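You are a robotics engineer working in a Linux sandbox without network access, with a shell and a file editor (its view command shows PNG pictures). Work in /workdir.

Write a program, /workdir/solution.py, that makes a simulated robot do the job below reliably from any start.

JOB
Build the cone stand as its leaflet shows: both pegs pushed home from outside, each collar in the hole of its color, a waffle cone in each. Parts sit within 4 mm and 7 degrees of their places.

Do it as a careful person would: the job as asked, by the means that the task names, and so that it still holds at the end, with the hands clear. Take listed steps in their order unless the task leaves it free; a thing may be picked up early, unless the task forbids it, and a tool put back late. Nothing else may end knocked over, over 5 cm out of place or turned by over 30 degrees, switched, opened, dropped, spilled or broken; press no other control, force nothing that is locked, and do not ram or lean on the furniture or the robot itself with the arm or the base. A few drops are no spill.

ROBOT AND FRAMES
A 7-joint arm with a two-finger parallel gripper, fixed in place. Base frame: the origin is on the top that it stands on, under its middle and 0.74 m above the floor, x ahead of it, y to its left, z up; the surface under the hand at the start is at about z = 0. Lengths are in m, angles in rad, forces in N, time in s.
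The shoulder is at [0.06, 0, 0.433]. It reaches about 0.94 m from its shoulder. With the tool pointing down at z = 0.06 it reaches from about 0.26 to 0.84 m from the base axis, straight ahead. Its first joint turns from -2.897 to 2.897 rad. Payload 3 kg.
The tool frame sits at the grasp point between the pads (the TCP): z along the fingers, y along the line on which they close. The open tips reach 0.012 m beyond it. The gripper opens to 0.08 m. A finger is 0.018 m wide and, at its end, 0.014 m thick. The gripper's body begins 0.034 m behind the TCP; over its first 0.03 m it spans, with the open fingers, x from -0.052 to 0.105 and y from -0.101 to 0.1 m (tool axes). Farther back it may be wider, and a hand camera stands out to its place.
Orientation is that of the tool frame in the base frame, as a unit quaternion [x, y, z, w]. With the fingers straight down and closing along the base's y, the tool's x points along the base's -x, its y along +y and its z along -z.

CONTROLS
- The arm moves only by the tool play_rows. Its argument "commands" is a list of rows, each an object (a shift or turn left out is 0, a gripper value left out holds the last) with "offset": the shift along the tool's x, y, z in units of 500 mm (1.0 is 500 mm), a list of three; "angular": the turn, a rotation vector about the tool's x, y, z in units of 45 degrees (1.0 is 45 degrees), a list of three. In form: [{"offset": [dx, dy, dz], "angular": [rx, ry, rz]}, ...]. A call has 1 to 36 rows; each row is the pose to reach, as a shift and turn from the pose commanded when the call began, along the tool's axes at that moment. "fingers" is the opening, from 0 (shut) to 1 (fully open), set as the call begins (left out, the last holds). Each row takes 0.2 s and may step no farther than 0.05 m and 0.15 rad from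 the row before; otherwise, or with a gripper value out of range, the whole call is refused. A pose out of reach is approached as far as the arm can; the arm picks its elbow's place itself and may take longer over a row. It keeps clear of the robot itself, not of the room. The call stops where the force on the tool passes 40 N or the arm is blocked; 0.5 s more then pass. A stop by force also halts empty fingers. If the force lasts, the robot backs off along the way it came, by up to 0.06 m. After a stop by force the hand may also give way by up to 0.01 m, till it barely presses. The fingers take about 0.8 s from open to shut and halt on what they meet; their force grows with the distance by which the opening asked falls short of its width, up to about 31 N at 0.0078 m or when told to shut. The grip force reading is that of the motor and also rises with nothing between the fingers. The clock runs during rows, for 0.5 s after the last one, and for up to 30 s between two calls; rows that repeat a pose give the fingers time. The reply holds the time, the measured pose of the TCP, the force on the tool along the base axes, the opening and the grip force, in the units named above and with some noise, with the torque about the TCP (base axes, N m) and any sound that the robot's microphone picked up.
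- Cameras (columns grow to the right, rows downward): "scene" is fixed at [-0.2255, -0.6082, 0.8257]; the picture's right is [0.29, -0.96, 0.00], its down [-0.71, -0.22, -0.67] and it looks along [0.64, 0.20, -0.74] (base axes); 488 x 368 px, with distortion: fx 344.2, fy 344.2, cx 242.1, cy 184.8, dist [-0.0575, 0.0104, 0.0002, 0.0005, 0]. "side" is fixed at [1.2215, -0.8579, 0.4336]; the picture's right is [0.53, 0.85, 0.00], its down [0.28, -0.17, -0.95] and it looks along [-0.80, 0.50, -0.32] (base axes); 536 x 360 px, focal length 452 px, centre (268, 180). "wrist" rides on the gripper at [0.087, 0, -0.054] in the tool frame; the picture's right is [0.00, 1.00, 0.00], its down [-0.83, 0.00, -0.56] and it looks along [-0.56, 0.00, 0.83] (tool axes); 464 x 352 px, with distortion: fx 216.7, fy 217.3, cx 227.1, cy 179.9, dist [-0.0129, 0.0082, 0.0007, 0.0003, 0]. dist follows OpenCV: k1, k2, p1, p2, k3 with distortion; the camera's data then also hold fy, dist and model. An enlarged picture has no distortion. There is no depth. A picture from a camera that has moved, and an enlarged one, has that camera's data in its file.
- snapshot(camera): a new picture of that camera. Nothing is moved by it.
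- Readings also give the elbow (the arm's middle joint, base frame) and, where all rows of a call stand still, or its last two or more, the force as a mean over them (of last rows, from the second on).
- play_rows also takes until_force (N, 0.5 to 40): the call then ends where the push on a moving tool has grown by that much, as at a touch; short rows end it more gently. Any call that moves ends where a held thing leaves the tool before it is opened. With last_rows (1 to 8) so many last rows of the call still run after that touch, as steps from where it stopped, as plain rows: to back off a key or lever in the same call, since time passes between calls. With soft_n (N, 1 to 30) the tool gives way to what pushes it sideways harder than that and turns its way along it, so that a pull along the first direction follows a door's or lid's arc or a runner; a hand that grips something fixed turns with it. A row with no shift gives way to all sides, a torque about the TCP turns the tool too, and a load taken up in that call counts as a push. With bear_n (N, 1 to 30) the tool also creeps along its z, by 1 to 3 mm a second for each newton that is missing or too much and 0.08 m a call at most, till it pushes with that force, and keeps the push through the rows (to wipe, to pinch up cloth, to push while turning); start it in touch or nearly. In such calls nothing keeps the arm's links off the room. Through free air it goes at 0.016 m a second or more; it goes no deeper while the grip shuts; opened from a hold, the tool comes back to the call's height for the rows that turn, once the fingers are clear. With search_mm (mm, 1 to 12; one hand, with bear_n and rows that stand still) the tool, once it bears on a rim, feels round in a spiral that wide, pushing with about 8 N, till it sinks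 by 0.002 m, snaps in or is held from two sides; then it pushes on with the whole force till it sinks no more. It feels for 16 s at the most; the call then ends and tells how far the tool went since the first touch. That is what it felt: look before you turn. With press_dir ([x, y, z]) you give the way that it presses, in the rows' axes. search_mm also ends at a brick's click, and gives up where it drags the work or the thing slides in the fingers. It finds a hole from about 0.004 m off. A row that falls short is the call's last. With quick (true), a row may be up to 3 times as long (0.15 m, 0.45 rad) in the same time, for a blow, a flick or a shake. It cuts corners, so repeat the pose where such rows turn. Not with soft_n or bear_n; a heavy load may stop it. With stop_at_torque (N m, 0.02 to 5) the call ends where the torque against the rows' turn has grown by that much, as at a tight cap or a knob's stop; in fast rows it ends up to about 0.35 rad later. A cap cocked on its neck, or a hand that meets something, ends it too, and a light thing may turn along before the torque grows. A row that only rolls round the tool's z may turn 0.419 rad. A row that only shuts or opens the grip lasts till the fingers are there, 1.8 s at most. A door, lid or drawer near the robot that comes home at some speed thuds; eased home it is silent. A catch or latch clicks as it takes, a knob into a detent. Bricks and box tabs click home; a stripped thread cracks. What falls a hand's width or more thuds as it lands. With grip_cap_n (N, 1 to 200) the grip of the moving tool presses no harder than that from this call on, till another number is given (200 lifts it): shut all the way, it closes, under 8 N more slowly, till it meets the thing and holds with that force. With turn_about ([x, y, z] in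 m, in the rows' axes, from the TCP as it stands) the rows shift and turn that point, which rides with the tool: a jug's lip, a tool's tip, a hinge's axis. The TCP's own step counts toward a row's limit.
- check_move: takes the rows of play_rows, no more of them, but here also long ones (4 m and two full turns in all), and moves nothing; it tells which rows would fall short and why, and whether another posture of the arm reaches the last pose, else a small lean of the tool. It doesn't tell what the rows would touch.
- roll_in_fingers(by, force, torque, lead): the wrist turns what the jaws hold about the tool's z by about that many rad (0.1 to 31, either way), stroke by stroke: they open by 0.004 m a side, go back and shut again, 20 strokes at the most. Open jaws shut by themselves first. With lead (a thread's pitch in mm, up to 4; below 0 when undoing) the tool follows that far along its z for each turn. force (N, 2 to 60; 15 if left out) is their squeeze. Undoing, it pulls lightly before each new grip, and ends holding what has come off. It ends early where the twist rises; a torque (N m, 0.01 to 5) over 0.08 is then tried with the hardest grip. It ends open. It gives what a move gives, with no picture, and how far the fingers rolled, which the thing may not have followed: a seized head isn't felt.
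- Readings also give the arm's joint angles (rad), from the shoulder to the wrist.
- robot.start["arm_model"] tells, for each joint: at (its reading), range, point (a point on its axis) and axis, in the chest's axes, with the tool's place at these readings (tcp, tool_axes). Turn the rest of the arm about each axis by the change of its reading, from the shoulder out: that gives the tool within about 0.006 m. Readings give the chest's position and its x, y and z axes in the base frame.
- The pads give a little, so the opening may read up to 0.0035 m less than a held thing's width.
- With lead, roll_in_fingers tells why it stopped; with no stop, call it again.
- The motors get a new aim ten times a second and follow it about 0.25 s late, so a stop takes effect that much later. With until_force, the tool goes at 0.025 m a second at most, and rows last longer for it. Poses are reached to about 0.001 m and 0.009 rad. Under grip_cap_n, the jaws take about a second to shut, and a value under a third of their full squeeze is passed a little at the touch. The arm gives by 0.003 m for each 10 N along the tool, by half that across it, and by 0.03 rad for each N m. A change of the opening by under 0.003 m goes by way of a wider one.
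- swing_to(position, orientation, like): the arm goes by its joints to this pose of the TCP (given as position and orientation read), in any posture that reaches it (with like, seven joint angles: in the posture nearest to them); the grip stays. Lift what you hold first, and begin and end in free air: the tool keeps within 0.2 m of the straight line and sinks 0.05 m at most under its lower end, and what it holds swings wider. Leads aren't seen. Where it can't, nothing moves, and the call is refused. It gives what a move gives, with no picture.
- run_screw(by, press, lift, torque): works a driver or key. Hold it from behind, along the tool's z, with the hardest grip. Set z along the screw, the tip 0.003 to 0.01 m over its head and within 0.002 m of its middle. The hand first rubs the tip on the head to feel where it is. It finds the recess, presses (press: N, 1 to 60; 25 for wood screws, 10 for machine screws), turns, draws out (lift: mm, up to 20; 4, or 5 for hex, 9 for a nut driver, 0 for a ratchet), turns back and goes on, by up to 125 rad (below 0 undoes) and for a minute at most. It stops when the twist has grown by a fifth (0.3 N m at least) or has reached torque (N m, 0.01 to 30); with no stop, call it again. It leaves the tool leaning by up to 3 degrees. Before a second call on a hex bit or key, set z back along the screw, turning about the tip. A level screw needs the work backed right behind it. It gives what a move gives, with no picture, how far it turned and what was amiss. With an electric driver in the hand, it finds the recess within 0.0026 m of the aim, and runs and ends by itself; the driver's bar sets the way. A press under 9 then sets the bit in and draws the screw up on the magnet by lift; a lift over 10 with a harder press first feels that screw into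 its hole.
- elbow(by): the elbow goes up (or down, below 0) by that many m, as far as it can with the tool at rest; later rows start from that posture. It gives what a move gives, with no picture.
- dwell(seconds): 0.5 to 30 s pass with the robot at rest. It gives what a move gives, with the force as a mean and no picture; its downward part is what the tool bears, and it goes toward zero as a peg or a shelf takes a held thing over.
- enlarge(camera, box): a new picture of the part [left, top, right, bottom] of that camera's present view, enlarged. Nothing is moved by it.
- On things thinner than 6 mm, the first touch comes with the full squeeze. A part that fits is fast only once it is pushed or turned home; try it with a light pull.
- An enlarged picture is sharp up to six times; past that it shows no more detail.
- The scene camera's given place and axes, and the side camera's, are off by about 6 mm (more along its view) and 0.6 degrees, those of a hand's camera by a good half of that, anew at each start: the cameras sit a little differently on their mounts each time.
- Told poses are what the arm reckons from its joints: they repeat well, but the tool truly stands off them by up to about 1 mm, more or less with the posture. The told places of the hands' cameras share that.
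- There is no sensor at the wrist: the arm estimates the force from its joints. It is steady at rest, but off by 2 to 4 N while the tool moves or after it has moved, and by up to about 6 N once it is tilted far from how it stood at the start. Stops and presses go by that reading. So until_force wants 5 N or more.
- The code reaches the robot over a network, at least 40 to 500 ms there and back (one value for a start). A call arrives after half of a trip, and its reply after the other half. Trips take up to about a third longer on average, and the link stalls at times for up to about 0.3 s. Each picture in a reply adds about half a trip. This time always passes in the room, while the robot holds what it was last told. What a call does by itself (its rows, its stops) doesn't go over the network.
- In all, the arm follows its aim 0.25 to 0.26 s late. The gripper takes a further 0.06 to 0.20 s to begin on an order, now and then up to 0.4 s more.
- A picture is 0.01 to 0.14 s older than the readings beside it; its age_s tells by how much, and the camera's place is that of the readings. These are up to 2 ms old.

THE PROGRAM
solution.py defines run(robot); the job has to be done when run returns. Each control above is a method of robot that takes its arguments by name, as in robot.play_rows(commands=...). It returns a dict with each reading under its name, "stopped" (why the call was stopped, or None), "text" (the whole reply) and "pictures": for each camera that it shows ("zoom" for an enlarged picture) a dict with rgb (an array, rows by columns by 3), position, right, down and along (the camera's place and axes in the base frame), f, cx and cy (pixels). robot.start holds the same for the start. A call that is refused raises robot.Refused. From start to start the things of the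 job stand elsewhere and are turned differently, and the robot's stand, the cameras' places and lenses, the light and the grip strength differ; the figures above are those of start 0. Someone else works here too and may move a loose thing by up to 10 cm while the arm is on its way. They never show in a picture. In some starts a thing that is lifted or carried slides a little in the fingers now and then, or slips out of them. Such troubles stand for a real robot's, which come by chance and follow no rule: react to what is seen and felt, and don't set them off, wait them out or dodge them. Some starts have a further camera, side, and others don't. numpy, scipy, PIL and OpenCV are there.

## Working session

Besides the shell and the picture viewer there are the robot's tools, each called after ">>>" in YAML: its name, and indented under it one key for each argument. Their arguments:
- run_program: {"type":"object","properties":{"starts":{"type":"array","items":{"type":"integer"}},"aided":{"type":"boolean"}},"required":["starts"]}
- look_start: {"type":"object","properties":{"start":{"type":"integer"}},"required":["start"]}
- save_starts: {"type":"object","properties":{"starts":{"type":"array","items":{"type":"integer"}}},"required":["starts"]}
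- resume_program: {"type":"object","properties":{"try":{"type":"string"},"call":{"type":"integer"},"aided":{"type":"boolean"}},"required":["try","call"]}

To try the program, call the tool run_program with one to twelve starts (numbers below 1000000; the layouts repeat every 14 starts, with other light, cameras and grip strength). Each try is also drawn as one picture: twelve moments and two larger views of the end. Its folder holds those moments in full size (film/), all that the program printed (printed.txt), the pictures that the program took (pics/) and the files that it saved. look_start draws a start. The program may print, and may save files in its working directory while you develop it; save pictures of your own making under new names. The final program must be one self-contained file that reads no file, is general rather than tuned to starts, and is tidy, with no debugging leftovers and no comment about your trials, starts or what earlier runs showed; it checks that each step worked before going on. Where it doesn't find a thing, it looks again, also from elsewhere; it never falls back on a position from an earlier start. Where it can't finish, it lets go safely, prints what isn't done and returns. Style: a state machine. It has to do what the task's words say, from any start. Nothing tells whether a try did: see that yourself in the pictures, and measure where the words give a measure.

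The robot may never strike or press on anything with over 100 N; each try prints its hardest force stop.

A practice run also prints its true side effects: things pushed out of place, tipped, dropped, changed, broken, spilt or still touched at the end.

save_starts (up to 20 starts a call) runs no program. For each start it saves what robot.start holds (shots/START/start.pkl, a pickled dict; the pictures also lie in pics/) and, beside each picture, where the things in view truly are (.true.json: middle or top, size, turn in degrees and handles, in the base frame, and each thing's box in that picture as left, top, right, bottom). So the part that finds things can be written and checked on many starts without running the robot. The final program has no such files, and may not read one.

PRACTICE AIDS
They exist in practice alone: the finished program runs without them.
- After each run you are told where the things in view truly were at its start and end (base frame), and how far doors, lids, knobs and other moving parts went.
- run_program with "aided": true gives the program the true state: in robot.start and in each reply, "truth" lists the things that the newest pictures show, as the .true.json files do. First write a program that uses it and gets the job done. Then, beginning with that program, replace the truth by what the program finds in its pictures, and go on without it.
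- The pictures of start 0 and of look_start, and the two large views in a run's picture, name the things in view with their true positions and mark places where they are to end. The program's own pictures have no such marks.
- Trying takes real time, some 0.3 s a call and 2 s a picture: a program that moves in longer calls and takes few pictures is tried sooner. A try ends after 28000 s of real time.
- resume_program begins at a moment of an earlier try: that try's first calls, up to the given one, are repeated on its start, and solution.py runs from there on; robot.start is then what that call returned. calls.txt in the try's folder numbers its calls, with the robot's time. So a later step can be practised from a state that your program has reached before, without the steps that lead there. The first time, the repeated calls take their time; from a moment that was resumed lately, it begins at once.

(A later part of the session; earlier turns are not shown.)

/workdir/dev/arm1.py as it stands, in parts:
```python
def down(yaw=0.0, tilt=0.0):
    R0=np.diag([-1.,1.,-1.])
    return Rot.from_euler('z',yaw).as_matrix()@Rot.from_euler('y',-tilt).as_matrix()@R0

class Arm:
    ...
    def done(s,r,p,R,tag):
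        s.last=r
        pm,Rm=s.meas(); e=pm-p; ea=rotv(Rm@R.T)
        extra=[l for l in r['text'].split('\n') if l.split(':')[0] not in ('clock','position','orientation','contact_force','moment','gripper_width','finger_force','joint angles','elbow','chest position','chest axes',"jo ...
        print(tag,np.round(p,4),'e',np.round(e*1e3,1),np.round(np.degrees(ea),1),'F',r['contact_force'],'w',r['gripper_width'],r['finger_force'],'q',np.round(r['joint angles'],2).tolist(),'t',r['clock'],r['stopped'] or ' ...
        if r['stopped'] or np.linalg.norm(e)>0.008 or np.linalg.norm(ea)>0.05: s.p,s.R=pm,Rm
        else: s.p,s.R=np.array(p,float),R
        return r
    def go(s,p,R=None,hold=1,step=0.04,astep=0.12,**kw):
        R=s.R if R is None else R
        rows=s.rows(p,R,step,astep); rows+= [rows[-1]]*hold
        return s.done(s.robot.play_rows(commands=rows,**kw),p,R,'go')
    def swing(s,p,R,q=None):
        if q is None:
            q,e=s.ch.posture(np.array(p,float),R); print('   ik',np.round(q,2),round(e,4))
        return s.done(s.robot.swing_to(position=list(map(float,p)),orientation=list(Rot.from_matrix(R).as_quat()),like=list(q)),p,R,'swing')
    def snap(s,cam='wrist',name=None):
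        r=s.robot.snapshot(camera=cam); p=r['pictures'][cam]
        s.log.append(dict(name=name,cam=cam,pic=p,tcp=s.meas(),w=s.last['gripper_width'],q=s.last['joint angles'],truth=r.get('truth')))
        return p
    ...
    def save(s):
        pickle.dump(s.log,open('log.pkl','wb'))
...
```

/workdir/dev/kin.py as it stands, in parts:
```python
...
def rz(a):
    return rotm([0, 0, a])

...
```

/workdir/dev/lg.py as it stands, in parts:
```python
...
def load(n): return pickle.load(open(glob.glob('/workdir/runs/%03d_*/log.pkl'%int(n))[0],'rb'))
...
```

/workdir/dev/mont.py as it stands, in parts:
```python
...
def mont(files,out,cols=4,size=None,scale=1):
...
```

```bash
cd /workdir; ls; ls dev runs; cat dev/kin.py dev/arm1.py
```

```text
dev
pics
runs
shots
solution.py
start0
tmp
dev:
arm1.py
base0.py
kin.py
lg.py
mont.py
vis0.py

runs:
002_start1
003_start1
004_start0
005_start0
006_start0
007_start0
008_start0
008_start1
008_start10
008_start11
008_start2
008_start3
008_start4
008_start5
008_start6
008_start7
008_start8
008_start9
import time, pickle
import numpy as np, cv2
from scipy.spatial.transform import Rotation as Rot

def rotm(v):
    return cv2.Rodrigues(np.asarray(v, float).reshape(3, 1))[0]

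def rotv(R):
    return Rot.from_matrix(R).as_rotvec()

def rz(a):
    return rotm([0, 0, a])

class Chain:
    def __init__(self, start):
        m = start['arm_model']
        C = np.array(start['chest axes'], float).T
        o = np.array(start['chest position'], float)
        self.at = np.array(m['at'], float)
        self.lo, self.hi = np.array(m['range'], float).T
        self.points = np.array(m['point'], float) @ C.T + o
        self.axes = np.array(m['axis'], float) @ C.T
        self.axes /= np.linalg.norm(self.axes, axis=1)[:, None]
        self.tcp = C @ np.array(m['tcp'], float) + o
        self.tool = Rot.from_matrix(C @ np.array(m['tool_axes'], float).T).as_matrix()

    def forward(self, q):
        R, t = np.eye(3), np.zeros(3)
        points, axes = np.empty((7, 3)), np.empty((7, 3))
        for i in range(7):
            points[i], axes[i] = R @ self.points[i] + t, R @ self.axes[i]
            Q = rotm(axes[i] * (q[i] - self.at[i]))
            R, t = Q @ R, Q @ (t - points[i]) + points[i]
        return R @ self.tcp + t, R @ self.tool, points, axes

    def solve(self, p, R, q, rest=None, margin=0.03, steps=80):
        q = np.array(q, float)
        lo, hi = self.lo + margin, self.hi - margin
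        for k in range(steps):
            tp, tR, points, axes = self.forward(q)
            e = np.r_[p - tp, 0.3 * cv2.Rodrigues(R @ tR.T)[0].ravel()]
            J = np.vstack([np.cross(axes, tp - points).T, 0.3 * axes.T])
            pull = np.zeros(7) if rest is None or k > steps - 15 else 0.3 * (rest - q)
            free = np.ones(7, bool)
            for _ in range(3):
                Jf = J * free
                inv = Jf.T @ np.linalg.inv(Jf @ Jf.T + 1e-4 * np.eye(6))
                dq = inv @ e + (pull - inv @ (Jf @ pull)) * free
                stuck = free & (((q <= lo) & (dq < 0)) | ((q >= hi) & (dq > 0)))
                if not stuck.any():
                    break
                free &= ~stuck
            q = np.clip(q + dq * min(1, 0.3 / (np.abs(dq).max() + 1e-12)), lo, hi)
            if np.abs(dq).max() < 2e-4:
                break
        return q, np.linalg.norm(e)

    def posture(self, p, R, margin=0.05):
        az = np.arctan2(p[1], p[0] - 0.06)
        best = None
        for q7 in (-2.8, -0.8, 1.2):
            rest = np.array([az, 0.2, 0, 2.2, 0, 0.8, q7])
            q, e = self.solve(p, R, rest, np.r_[rest[:6], -0.8], margin)
            room = np.minimum(q - self.lo, self.hi - q)
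            cost = 1e3 * max(e - 3e-4, 0) + q[2] ** 2 + 0.3 * q[4] ** 2 + np.sum(np.maximum(0.35 - room, 0) ** 2) * 10
            if best is None or cost < best[0]:
                best = cost, q, e
        return best[1], best[2]
def down(yaw=0.0, tilt=0.0):
    R0=np.diag([-1.,1.,-1.])
    return Rot.from_euler('z',yaw).as_matrix()@Rot.from_euler('y',-tilt).as_matrix()@R0

class Arm:
    def __init__(s,robot):
        s.robot=robot; s.last=robot.start
        s.p,s.R=s.meas()
        s.log=[]
        import os
        s.ch=Chain(robot.start if 'arm_model' in robot.start else pickle.load(open('/workdir/shots/0/start.pkl','rb')))
    def meas(s):
        return np.array(s.last['position'],float), Rot.from_quat(s.last['orientation']).as_matrix()
    def rows(s,p,R,step=0.04,astep=0.12):
        d=s.R.T@(np.array(p)-s.p); rv=Rot.from_matrix(s.R.T@R).as_rotvec()
        n=int(max(1,np.ceil(np.linalg.norm(d)/step),np.ceil(np.linalg.norm(rv)/astep)))
        return [dict(offset=list(d*(i+1)/n/0.5),angular=list(rv*(i+1)/n/(np.pi/4))) for i in range(n)]
    def done(s,r,p,R,tag):
        s.last=r
        pm,Rm=s.meas(); e=pm-p; ea=rotv(Rm@R.T)
        extra=[l for l in r['text'].split('\n') if l.split(':')[0] not in ('clock','position','orientation','contact_force','moment','gripper_width','finger_force','joint angles','elbow','chest position','chest axes',"joints allow a turn about the tool's z of")]
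        print(tag,np.round(p,4),'e',np.round(e*1e3,1),np.round(np.degrees(ea),1),'F',r['contact_force'],'w',r['gripper_width'],r['finger_force'],'q',np.round(r['joint angles'],2).tolist(),'t',r['clock'],r['stopped'] or '',extra or '')
        if r['stopped'] or np.linalg.norm(e)>0.008 or np.linalg.norm(ea)>0.05: s.p,s.R=pm,Rm
        else: s.p,s.R=np.array(p,float),R
        return r
    def go(s,p,R=None,hold=1,step=0.04,astep=0.12,**kw):
        R=s.R if R is None else R
        rows=s.rows(p,R,step,astep); rows+= [rows[-1]]*hold
        return s.done(s.robot.play_rows(commands=rows,**kw),p,R,'go')
    def swing(s,p,R,q=None):
        if q is None:
            q,e=s.ch.posture(np.array(p,float),R); print('   ik',np.round(q,2),round(e,4))
        return s.done(s.robot.swing_to(position=list(map(float,p)),orientation=list(Rot.from_matrix(R).as_quat()),like=list(q)),p,R,'swing')
    def snap(s,cam='wrist',name=None):
        r=s.robot.snapshot(camera=cam); p=r['pictures'][cam]
        s.log.append(dict(name=name,cam=cam,pic=p,tcp=s.meas(),w=s.last['gripper_width'],q=s.last['joint angles'],truth=r.get('truth')))
        return p
    def zoom(s,box,cam='wrist',name=None):
        r=s.robot.enlarge(camera=cam,box=[int(v) for v in box]); p=r['pictures']['zoom']
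        s.log.append(dict(name=name,cam=cam+'zoom',pic=p,tcp=s.meas(),w=s.last['gripper_width'],q=s.last['joint angles'],truth=r.get('truth')))
        return p
    def save(s):
        pickle.dump(s.log,open('log.pkl','wb'))
CAMP=np.array([0.087,0,-0.054]); CAMA=np.array([-0.563,0,0.8265])
def proj(p,X):
    X=np.atleast_2d(X)-p['position']
    z=X@p['along']; return np.stack([p['cx']+p['f']*(X@p['right'])/z,p['cy']+p.get('fy',p['f'])*(X@p['down'])/z],1)
def camof(a):
    p,R=a.meas(); al=R@CAMA; r=R@[0,1,0]
    return dict(position=p+R@CAMP,along=al,right=r,down=np.cross(al,r),f=216.7,cx=227.1,cy=179.9)
def aim(a,target,yaw,tilt,dist):
    R=down(yaw,tilt); p=np.array(target)-R@CAMA*dist-R@CAMP
    return p,R
def zoomon(a,c,half,name,cam=None,which='wrist'):
    P=np.array([[sx,sy,sz] for sx in(-1,1) for sy in (-1,1) for sz in (-1,1)])*half+c
    uv=proj(cam or camof(a),P); lo=uv.min(0); hi=uv.max(0); m=(lo+hi)/2; h=np.maximum((hi-lo)/2+3,[38,29])
    W,H=(464,352) if cam is None else cam['rgb'].shape[1::-1]
    b=np.r_[np.maximum(m-h,0),np.minimum(m+h,[W,H])]
    try: return a.zoom(b,name=name,cam=which)
    except Exception as e: print('zoomfail',name,b,e)
```

```bash
cd /workdir; cat dev/vis0.py dev/lg.py dev/mont.py; tail -60 solution.py; python3 -c "
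import json
d=json.load(open('shots/0/pics/000_scene.true.json')) if __import__('os').path.exists('shots/0/pics/000_scene.true.json') else None
print(json.dumps(d)[:3500])"; ls shots/0 shots/0/pics
```

```text
import numpy as np, cv2, pickle, sys
from scipy.optimize import least_squares
sys.path.insert(0,'/workdir/dev')
from kin import rotm, rotv, rz
from lg import load
from mont import mont
class V:
    def __init__(s,pic):
        s.rgb=pic['rgb']; s.p=np.array(pic['position']); 
        R=np.array([pic['right'],pic['down'],pic['along']]).T
        u,_,vt=np.linalg.svd(R); s.R=u@vt
        s.f=np.array([pic['f'],pic.get('fy',pic['f'])]); s.c=np.array([pic['cx'],pic['cy']]); s.dist=pic.get('dist')
        lab=cv2.cvtColor(s.rgb.astype(np.float32)/255,cv2.COLOR_RGB2Lab)
        lab=cv2.GaussianBlur(lab,(0,0),0.9)
        s.gx=cv2.Sobel(lab,-1,1,0,scale=1/8); s.gy=cv2.Sobel(lab,-1,0,1,scale=1/8)
    def pose(s,cal): return s.p+s.R@cal[:3], s.R@rotm(cal[3:6])
    def proj(s,X,cal):
        p,R=s.pose(cal); Y=(X-p)@R; n=Y[...,:2]/Y[...,2:]
        if s.dist is not None:
            k1,k2,p1,p2,_=s.dist; x,y=n[...,0],n[...,1]; r2=x*x+y*y; k=1+k1*r2+k2*r2*r2
            n=np.stack([x*k+2*p1*x*y+p2*(r2+2*x*x),y*k+p1*(r2+2*y*y)+2*p2*x*y],-1)
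        return n*s.f+s.c+(cal[6:8] if len(cal)>6 else 0)
    def back(s,uv,cal,z,axis=2):
        p,R=s.pose(cal); d=R@np.r_[(np.array(uv)-s.c)/s.f,1]; return p+d*(z-p[axis])/d[axis]
    def edges(s,uv,n,rng):
        d=np.arange(-rng,rng+1,dtype=np.float32)
        P=(uv[:,None]+n[:,None]*d[None,:,None]).astype(np.float32)
        g=cv2.remap(s.gx,P[...,0],P[...,1],cv2.INTER_LINEAR)*n[:,None,None,0]+cv2.remap(s.gy,P[...,0],P[...,1],cv2.INTER_LINEAR)*n[:,None,None,1]
        m=np.linalg.norm(g,axis=2)
        a,b,c=m[:,:-2],m[:,1:-1],m[:,2:]
        pk=(b>=a)&(b>c)&(b>0.5)
        sc=pk*b/(b+1.5)*np.exp(-0.5*(d[1:-1]/(0.6*rng))**2)
        k=sc.argmax(1); i=np.arange(len(k))
        sub=0.5*(a-c)[i,k]/np.minimum((a-2*b+c)[i,k],-1e-9)
        return d[1:-1][k]+np.clip(sub,-.5,.5), sc[i,k]>0, b[i,k]
def seg(a,b,n=None):
    a,b=np.array(a,float),np.array(b,float); n=n or 12
    t=(np.arange(n)+1)/(n+1); return np.c_[a+np.outer(t,b-a),np.tile((b-a)/np.linalg.norm(b-a),(n,1))]
def rect(cx,cy,hx,hy,z,n=None):
    c=[(cx-hx,cy-hy,z),(cx+hx,cy-hy,z),(cx+hx,cy+hy,z),(cx-hx,cy+hy,z)]
    return np.vstack([seg(c[i],c[(i+1)%4],n) for i in range(4)])
def circ(cx,cy,r,z,n=60):
    a=np.arange(n)*2*np.pi/n
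    return np.c_[cx+r*np.cos(a),cy+r*np.sin(a),np.full(n,z),-np.sin(a),np.cos(a),np.zeros(n)]
def adjust(views,model,x0,free,ranges=(25,14,8,5,3,3),getcal=None,draw=True,vis=None):
    """model(x,view)->edges N x 6 in world. x dict"""
    x=dict(x0)
    for rng in ranges:
        M=[]
        for vi,v in enumerate(views):
            E=model(x,v); cal=getcal(x,vi); uv=v.proj(E[:,:3],cal); t=v.proj(E[:,:3]+1e-4*E[:,3:],cal)-uv
            t/=np.linalg.norm(t,axis=1)[:,None]; n=np.c_[-t[:,1],t[:,0]]
            h,w=v.rgb.shape[:2]; ok=(uv[:,0]>4)&(uv[:,0]<w-5)&(uv[:,1]>4)&(uv[:,1]<h-5)
            if vis: ok&=vis(x,v,E,cal)
            d,good,mag=v.edges(uv,n,rng if v.f[0]>300 else max(3,rng//3)); ok&=good
            M.append((ok,(uv+n*d[:,None])[ok],n[ok]))
        def res(p):
            y=dict(x); y.update(zip(free,p))
            return np.concatenate([np.sum((v.proj(model(y,v)[ok,:3],getcal(y,vi))-u)*n,1) for vi,(v,(ok,u,n)) in enumerate(zip(views,M))]+[(p-np.array([x0[k] for k in free]))*10])
        r=least_squares(res,[x[k] for k in free],loss='cauchy',f_scale=max(0.5,rng/6),x_scale=1e-3,max_nfev=12)
        x.update(zip(free,r.x))
    print('median |res| px',np.median(np.abs(r.fun)),' '.join('%s=%.2f'%(k,x[k]*1e3) for k in free))
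    if draw:
        ims=[]
        for vi,v in enumerate(views):
            im=v.rgb[...,::-1].copy(); E=model(x,v); cal=getcal(x,vi); uv=v.proj(E[:,:3],cal)
            if vis: uv=uv[vis(x,v,E,cal)]
            for u in uv:
                if abs(u).max()<2000: cv2.circle(im,(int(u[0]*16),int(u[1]*16)),12,(0,255,255),-1,cv2.LINE_AA,4)
            ims.append(im)
        mont(ims,'/workdir/tmp/a.png',4)
    return x
import pickle,sys,cv2,glob,numpy as np
sys.path.insert(0,'/workdir/dev')
from mont import mont
def load(n): return pickle.load(open(glob.glob('/workdir/runs/%03d_*/log.pkl'%int(n))[0],'rb'))
if __name__=='__main__':
    L=load(sys.argv[1]); idx=eval(sys.argv[2]) if len(sys.argv)>2 else range(len(L))
    sc=float(sys.argv[4]) if len(sys.argv)>4 else 1
    ims=[]
    for i in idx:
        if i>=len(L): continue
        im=L[i]['pic']['rgb'][...,::-1].copy()
        if sc!=1: im=cv2.resize(im,None,fx=sc,fy=sc,interpolation=cv2.INTER_CUBIC)
        cv2.putText(im,'%d %s'%(i,L[i]['name']),(3,14),0,0.5,(0,255,255),1); ims.append(im)
    mont(ims,'/workdir/tmp/a.png',int(sys.argv[3]) if len(sys.argv)>3 else 4); print(len(L))
import sys,cv2,numpy as np,glob,os
def mont(files,out,cols=4,size=None,scale=1):
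    ims=[]
    for f in files:
        im=cv2.imread(f) if isinstance(f,str) else f.copy()
        if scale!=1: im=cv2.resize(im,None,fx=scale,fy=scale,interpolation=cv2.INTER_CUBIC)
        if isinstance(f,str): cv2.putText(im,os.path.basename(f)[:-4],(3,14),0,0.5,(0,255,255),1)
        ims.append(im)
    h=max(i.shape[0] for i in ims); w=max(i.shape[1] for i in ims)
    ims=[np.pad(i,((0,h-i.shape[0]),(0,w-i.shape[1]),(0,0))) for i in ims]
    cols=min(cols,len(ims))
    while len(ims)%cols: ims.append(np.zeros_like(ims[0]))
    cv2.imwrite(out,np.vstack([np.hstack(ims[i:i+cols]) for i in range(0,len(ims),cols)]))
if __name__=='__main__':
    mont(sys.argv[3:],'/workdir/tmp/a.png',int(sys.argv[1]),scale=float(sys.argv[2]))
        pm,Rm=s.meas(); e=pm-p; ea=rotv(Rm@R.T)
        extra=[l for l in r['text'].split('\n') if l.split(':')[0] not in ('clock','position','orientation','contact_force','moment','gripper_width','finger_force','joint angles','elbow','chest position','chest axes',"joints allow a turn about the tool's z of")]
        print(tag,np.round(p,4),'e',np.round(e*1e3,1),np.round(np.degrees(ea),1),'F',r['contact_force'],'w',r['gripper_width'],r['finger_force'],'q',np.round(r['joint angles'],2).tolist(),'t',r['clock'],r['stopped'] or '',extra or '')
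        if r['stopped'] or np.linalg.norm(e)>0.008 or np.linalg.norm(ea)>0.05: s.p,s.R=pm,Rm
        else: s.p,s.R=np.array(p,float),R
        return r
    def go(s,p,R=None,hold=1,step=0.04,astep=0.12,**kw):
        R=s.R if R is None else R
        rows=s.rows(p,R,step,astep); rows+= [rows[-1]]*hold
        return s.done(s.robot.play_rows(commands=rows,**kw),p,R,'go')
    def swing(s,p,R,q=None):
        if q is None:
            q,e=s.ch.posture(np.array(p,float),R); print('   ik',np.round(q,2),round(e,4))
        return s.done(s.robot.swing_to(position=list(map(float,p)),orientation=list(Rot.from_matrix(R).as_quat()),like=list(q)),p,R,'swing')
    def snap(s,cam='wrist',name=None):
        r=s.robot.snapshot(camera=cam); p=r['pictures'][cam]
        s.log.append(dict(name=name,cam=cam,pic=p,tcp=s.meas(),w=s.last['gripper_width'],q=s.last['joint angles'],truth=r.get('truth')))
        return p
    def zoom(s,box,cam='wrist',name=None):
        r=s.robot.enlarge(camera=cam,box=[int(v) for v in box]); p=r['pictures']['zoom']
        s.log.append(dict(name=name,cam=cam+'zoom',pic=p,tcp=s.meas(),w=s.last['gripper_width'],q=s.last['joint angles'],truth=r.get('truth')))
        return p
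    def save(s):
        pickle.dump(s.log,open('log.pkl','wb'))
CAMP=np.array([0.087,0,-0.054]); CAMA=np.array([-0.563,0,0.8265])
def proj(p,X):
    X=np.atleast_2d(X)-p['position']
    z=X@p['along']; return np.stack([p['cx']+p['f']*(X@p['right'])/z,p['cy']+p.get('fy',p['f'])*(X@p['down'])/z],1)
def camof(a):
    p,R=a.meas(); al=R@CAMA; r=R@[0,1,0]
    return dict(position=p+R@CAMP,along=al,right=r,down=np.cross(al,r),f=216.7,cx=227.1,cy=179.9)
def aim(a,target,yaw,tilt,dist):
    R=down(yaw,tilt); p=np.array(target)-R@CAMA*dist-R@CAMP
    return p,R
def zoomon(a,c,half,name,cam=None,which='wrist'):
    P=np.array([[sx,sy,sz] for sx in(-1,1) for sy in (-1,1) for sz in (-1,1)])*half+c
    uv=proj(cam or camof(a),P); lo=uv.min(0); hi=uv.max(0); m=(lo+hi)/2; h=np.maximum((hi-lo)/2+3,[38,29])
    W,H=(464,352) if cam is None else cam['rgb'].shape[1::-1]
    b=np.r_[np.maximum(m-h,0),np.minimum(m+h,[W,H])]
    try: return a.zoom(b,name=name,cam=which)
    except Exception as e: print('zoomfail',name,b,e)
def run(robot):
    a=Arm(robot)
    A=np.array
    a.go([a.p[0],a.p[1],max(0.36,a.p[2]+0.05)])
    def view(t,yaw,tilt,dist,items,full=True):
        p,R=aim(a,t,np.radians(yaw),tilt,dist)
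        a.swing(p,R); a.go(p,R,hold=1)
        if full: a.snap(name='full')
        for n,c,h in items: zoomon(a,A(c),A(h),n)
    view([0.45,-0.34,0.0],0,-0.6,0.45,[])
    T=a.log[-1]['truth']
    view([0.15,-0.36,0.0],0,-0.6,0.42,[('tray1',[0.15,-0.36,0],[0.17,0.22,0.02])])
    view([0.75,-0.34,0.0],0,-0.15,0.42,[('tray2',[0.75,-0.34,0.03],[0.14,0.22,0.04])])
    f=[t for t in T if t['name']=='slate foot'][0]; c=A(f['centre']); F=[('foot',c,[0.17,0.07,0.012])]
    view(c+[0.06,0,0],-90,0,0.32,F,False)
    view(c+[0.0,0,0],0,-0.6,0.36,F,False)
    view(c+[-0.06,0,0],90,0,0.32,F,False)
    a.zoom([90,190,370,330],name='fingers')
    a.save()
{"time_s": 0.0, "things": [{"name": "slate foot", "centre": [0.467, -0.29, 0.012], "size": [0.33, 0.1, 0.024], "yaw": 0.0, "tilt": 0, "foot_top_z": [0.0, 0.024], "box": [177, 141, 242, 225]}, {"name": "drip dish", "centre": [0.097, -0.322, 0.021], "size": [0.112, 0.054, 0.022], "yaw": 0.0, "tilt": 0, "foot_top_z": [0.01, 0.032], "box": [151, 259, 190, 307]}, {"name": "upright", "centre": [0.057, -0.232, 0.076], "size": [0.008, 0.056, 0.13], "yaw": 0.0, "tilt": 0, "foot_top_z": [0.011, 0.141], "box": [112, 259, 142, 289]}, {"name": "locking peg", "centre": [0.059, -0.482, 0.019], "size": [0.036, 0.016, 0.018], "yaw": 0.0, "tilt": 0, "foot_top_z": [0.01, 0.028], "box": [221, 308, 230, 324]}, {"name": "drip dish", "centre": [0.097, -0.407, 0.021], "size": [0.112, 0.054, 0.022], "yaw": 0.0, "tilt": 0, "foot_top_z": [0.01, 0.032], "box": [184, 268, 220, 317]}, {"name": "upright", "centre": [0.112, -0.232, 0.076], "size": [0.008, 0.056, 0.13], "yaw": 0.0, "tilt": 0, "foot_top_z": [0.011, 0.141], "box": [124, 240, 152, 269]}, {"name": "locking peg", "centre": [0.125, -0.482, 0.019], "size": [0.036, 0.016, 0.018], "yaw": 180.0, "tilt": 0, "foot_top_z":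 [0.01, 0.028], "box": [232, 282, 240, 298]}, {"name": "cone rack", "centre": [0.222, -0.343, 0.022], "size": [0.324, 0.058, 0.008], "yaw": 90.0, "tilt": 0, "foot_top_z": [0.018, 0.026], "box": [140, 220, 257, 269]}, {"name": "cone collar", "centre": [0.704, -0.467, 0.019], "size": [0.053, 0.053, 0.018], "yaw": 0.0, "tilt": 0, "foot_top_z": [0.01, 0.028], "box": [274, 136, 290, 148]}, {"name": "waffle cone", "centre": [0.798, -0.467, 0.07], "size": [0.05, 0.05, 0.12], "yaw": 0.0, "tilt": 0, "foot_top_z": [0.01, 0.13], "box": [280, 102, 294, 133]}, {"name": "cone collar", "centre": [0.704, -0.383, 0.019], "size": [0.053, 0.053, 0.018], "yaw": 0.0, "tilt": 0, "foot_top_z": [0.01, 0.028], "box": [251, 131, 267, 144]}, {"name": "waffle cone", "centre": [0.798, -0.383, 0.07], "size": [0.05, 0.05, 0.12], "yaw": 0.0, "tilt": 0, "foot_top_z": [0.01, 0.13], "box": [259, 97, 273, 129]}, {"name": "cone collar", "centre": [0.704, -0.299, 0.019], "size": [0.053, 0.053, 0.018], "yaw": 0.0, "tilt": 0, "foot_top_z": [0.01, 0.028], "box": [229, 127, 245, 139]}, {"name": "waffle cone", "centre": [0.798, -0.299, 0.07], "size": [0.05, 0.05, 0.12], "yaw": 0.0, "tilt": 0, "foot_top_z": [0.01, 0.13], "box": [238, 93, 251, 124]}, {"name": "cone collar", "centre": [0.704, -0.215, 0.019], "size": [0.053, 0.053, 0.018], "yaw": 0.0, "tilt": 0, "foot_top_z": [0.01, 0.028], "box": [208, 123, 223, 135]}, {"name": "waffle cone", "centre": [0.798, -0.215, 0.07], "size": [0.05, 0.05, 0.12], "yaw": 0.0, "tilt": 0, "foot_top_z": [0.01, 0.13], "box": [217, 90, 231, 120]}]}
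shots/0:
pics
start.pkl

shots/0/pics:
000_scene.json
000_scene.png
000_scene.true.json
000_side.json
000_side.png
000_side.true.json
000_wrist.json
000_wrist.png
000_wrist.true.json
```

View /workdir/start0/pics/000_scene.png

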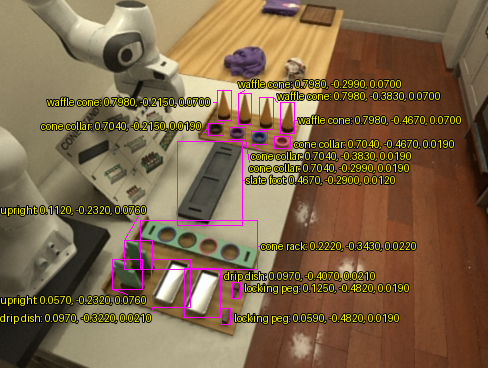

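```bash
cd /workdir; cat > dev/m8.py <<'E'
import sys,pickle,cv2
sys.path.insert(0,'/workdir/dev')
from mont import mont
idx=eval(sys.argv[1]); st=eval(sys.argv[2])
ims=[]
for s in st:
    L=pickle.load(open(f'/workdir/runs/008_start{s}/log.pkl','rb'))
    for i in idx:
        im=L[i]['pic']['rgb'][...,::-1].copy(); cv2.putText(im,f'{s}:{i}',(3,14),0,0.5,(0,255,255),1); ims.append(im)
mont(ims,'/workdir/tmp/a.png',4)
E
python3 dev/m8.py '[2]' 'range(12)'; cp tmp/a.png tmp/b.png; python3 dev/m8.py '[4]' 'range(12)'
```

```text
(no output)
```

View /workdir/tmp/b.png

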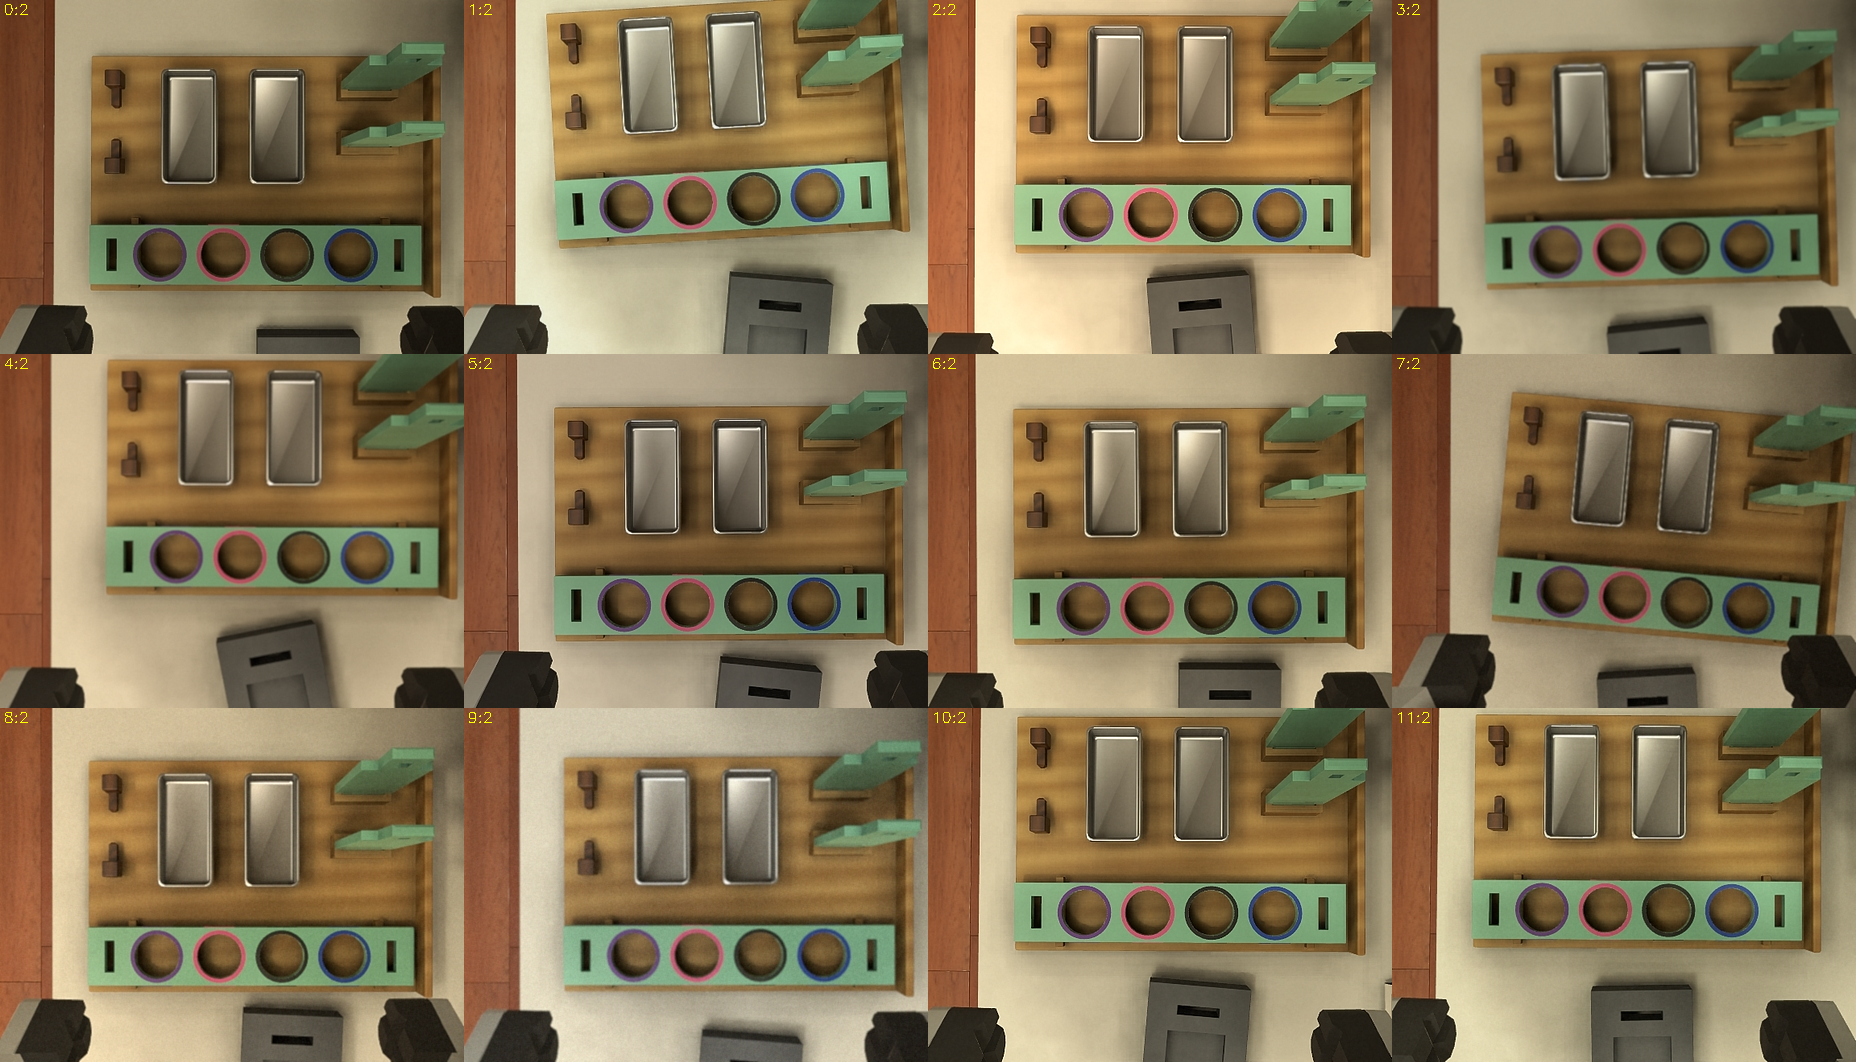

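View /workdir/tmp/a.png

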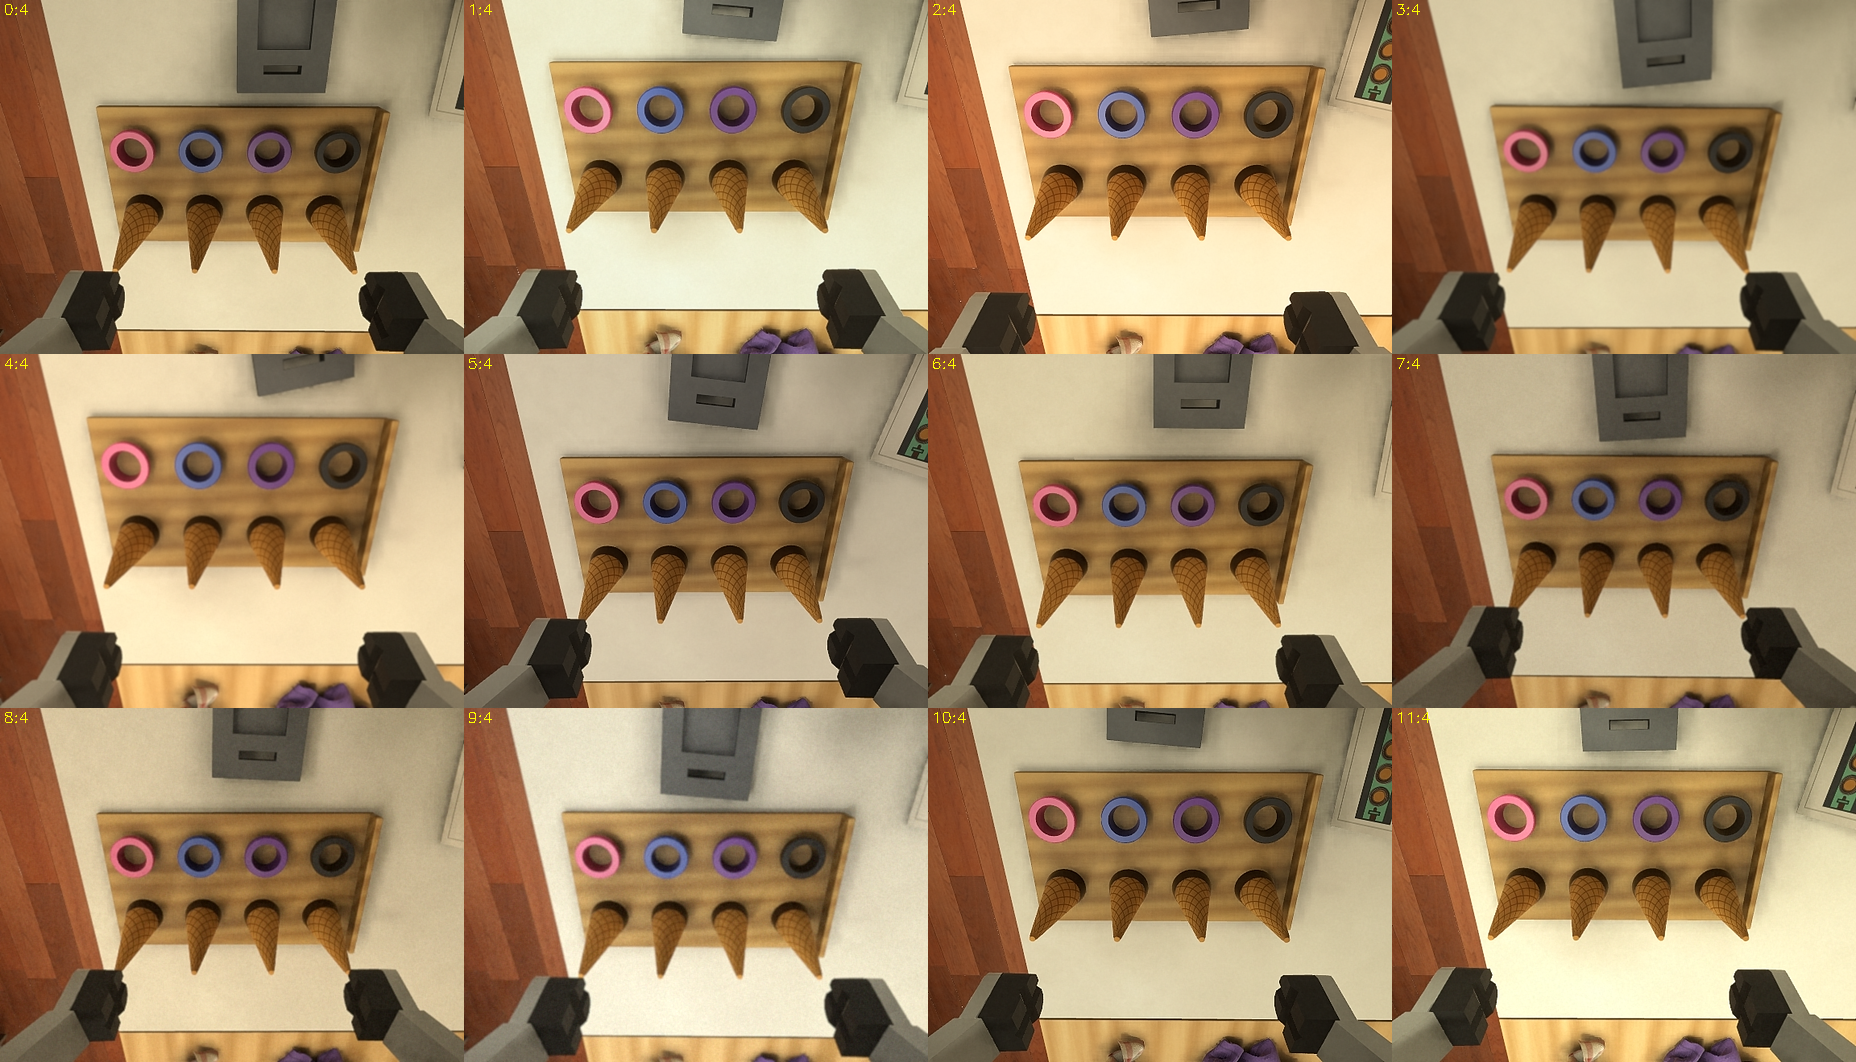

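```bash
cd /workdir; cat > dev/proto.py <<'E'
A=np.array
def things(a,cam='scene'):
    r=a.robot.snapshot(camera=cam); T={}
    for t in r['truth']: T.setdefault(t['name'],[]).append(t)
    return T
def show(T,*names):
    for n in names:
        for t in T.get(n,[]): print('  T',n,t['centre'],t['yaw'],t['tilt'],t['foot_top_z'])
def grip(a,w,n=4,**kw):
    r=a.robot.play_rows(commands=[dict(offset=[0,0,0])]*n,fingers=w/0.08,**kw)
    return a.done(r,a.p,a.R,'grip')
def pick(a,p,R,w,up=0.2,**kw):
    p=A(p); a.swing([p[0],p[1],up],R); a.go([p[0],p[1],p[2]+0.04],R,fingers=w/0.08,hold=2); a.go(p,R,step=0.015)
    grip(a,0,6,**kw); a.go(p+[0,0,0.03],step=0.01,hold=0); a.go([p[0],p[1],up])
def put(a,p,R,w,up=0.2,f=8,over=0.004):
    p=A(p); a.swing([p[0],p[1],up],R); a.go(p+[0,0,0.03],R,hold=2); a.snap(); a.go(p-[0,0,over],R,step=0.004,until_force=f,hold=0)
    grip(a,w); a.go([a.p[0],a.p[1],up])
E
cat > dev/r.py <<'E'
def run(robot):
    a=Arm(robot)
    try:
        a.go([a.p[0],a.p[1],max(0.36,a.p[2]+0.05)])
        T=things(a); F=T['slate foot'][0]; fc=A(F['centre']); fy=np.radians(F['yaw']); ex=rz(fy)[:,0]
        a.swing([0.35,-0.36,0.3],down(0))
        D=sorted(T['drip dish'],key=lambda t:t['centre'][1])
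        d=D[0]; c=A(d['centre']); y=np.radians(d['yaw'])
        pick(a,[c[0],c[1],0.033],down(y),0.075)
        a.snap()
        put(a,np.r_[(fc+ex*0.062)[:2],0.039],down(fy),0.075)
        d=D[1]; c=A(d['centre']); y=np.radians(d['yaw']); c=c-rz(y)[:,0]*0.055
        pick(a,[c[0],c[1],0.033],down(y+np.pi/2),0.02)
        a.snap()
        put(a,np.r_[(fc-ex*0.117)[:2],0.039],down(fy+np.pi/2),0.02)
        show(things(a),'drip dish','slate foot')
    finally: a.save()
E
cat dev/kin.py dev/arm1.py dev/proto.py dev/r.py > solution.py
```

```text
(no output)
```

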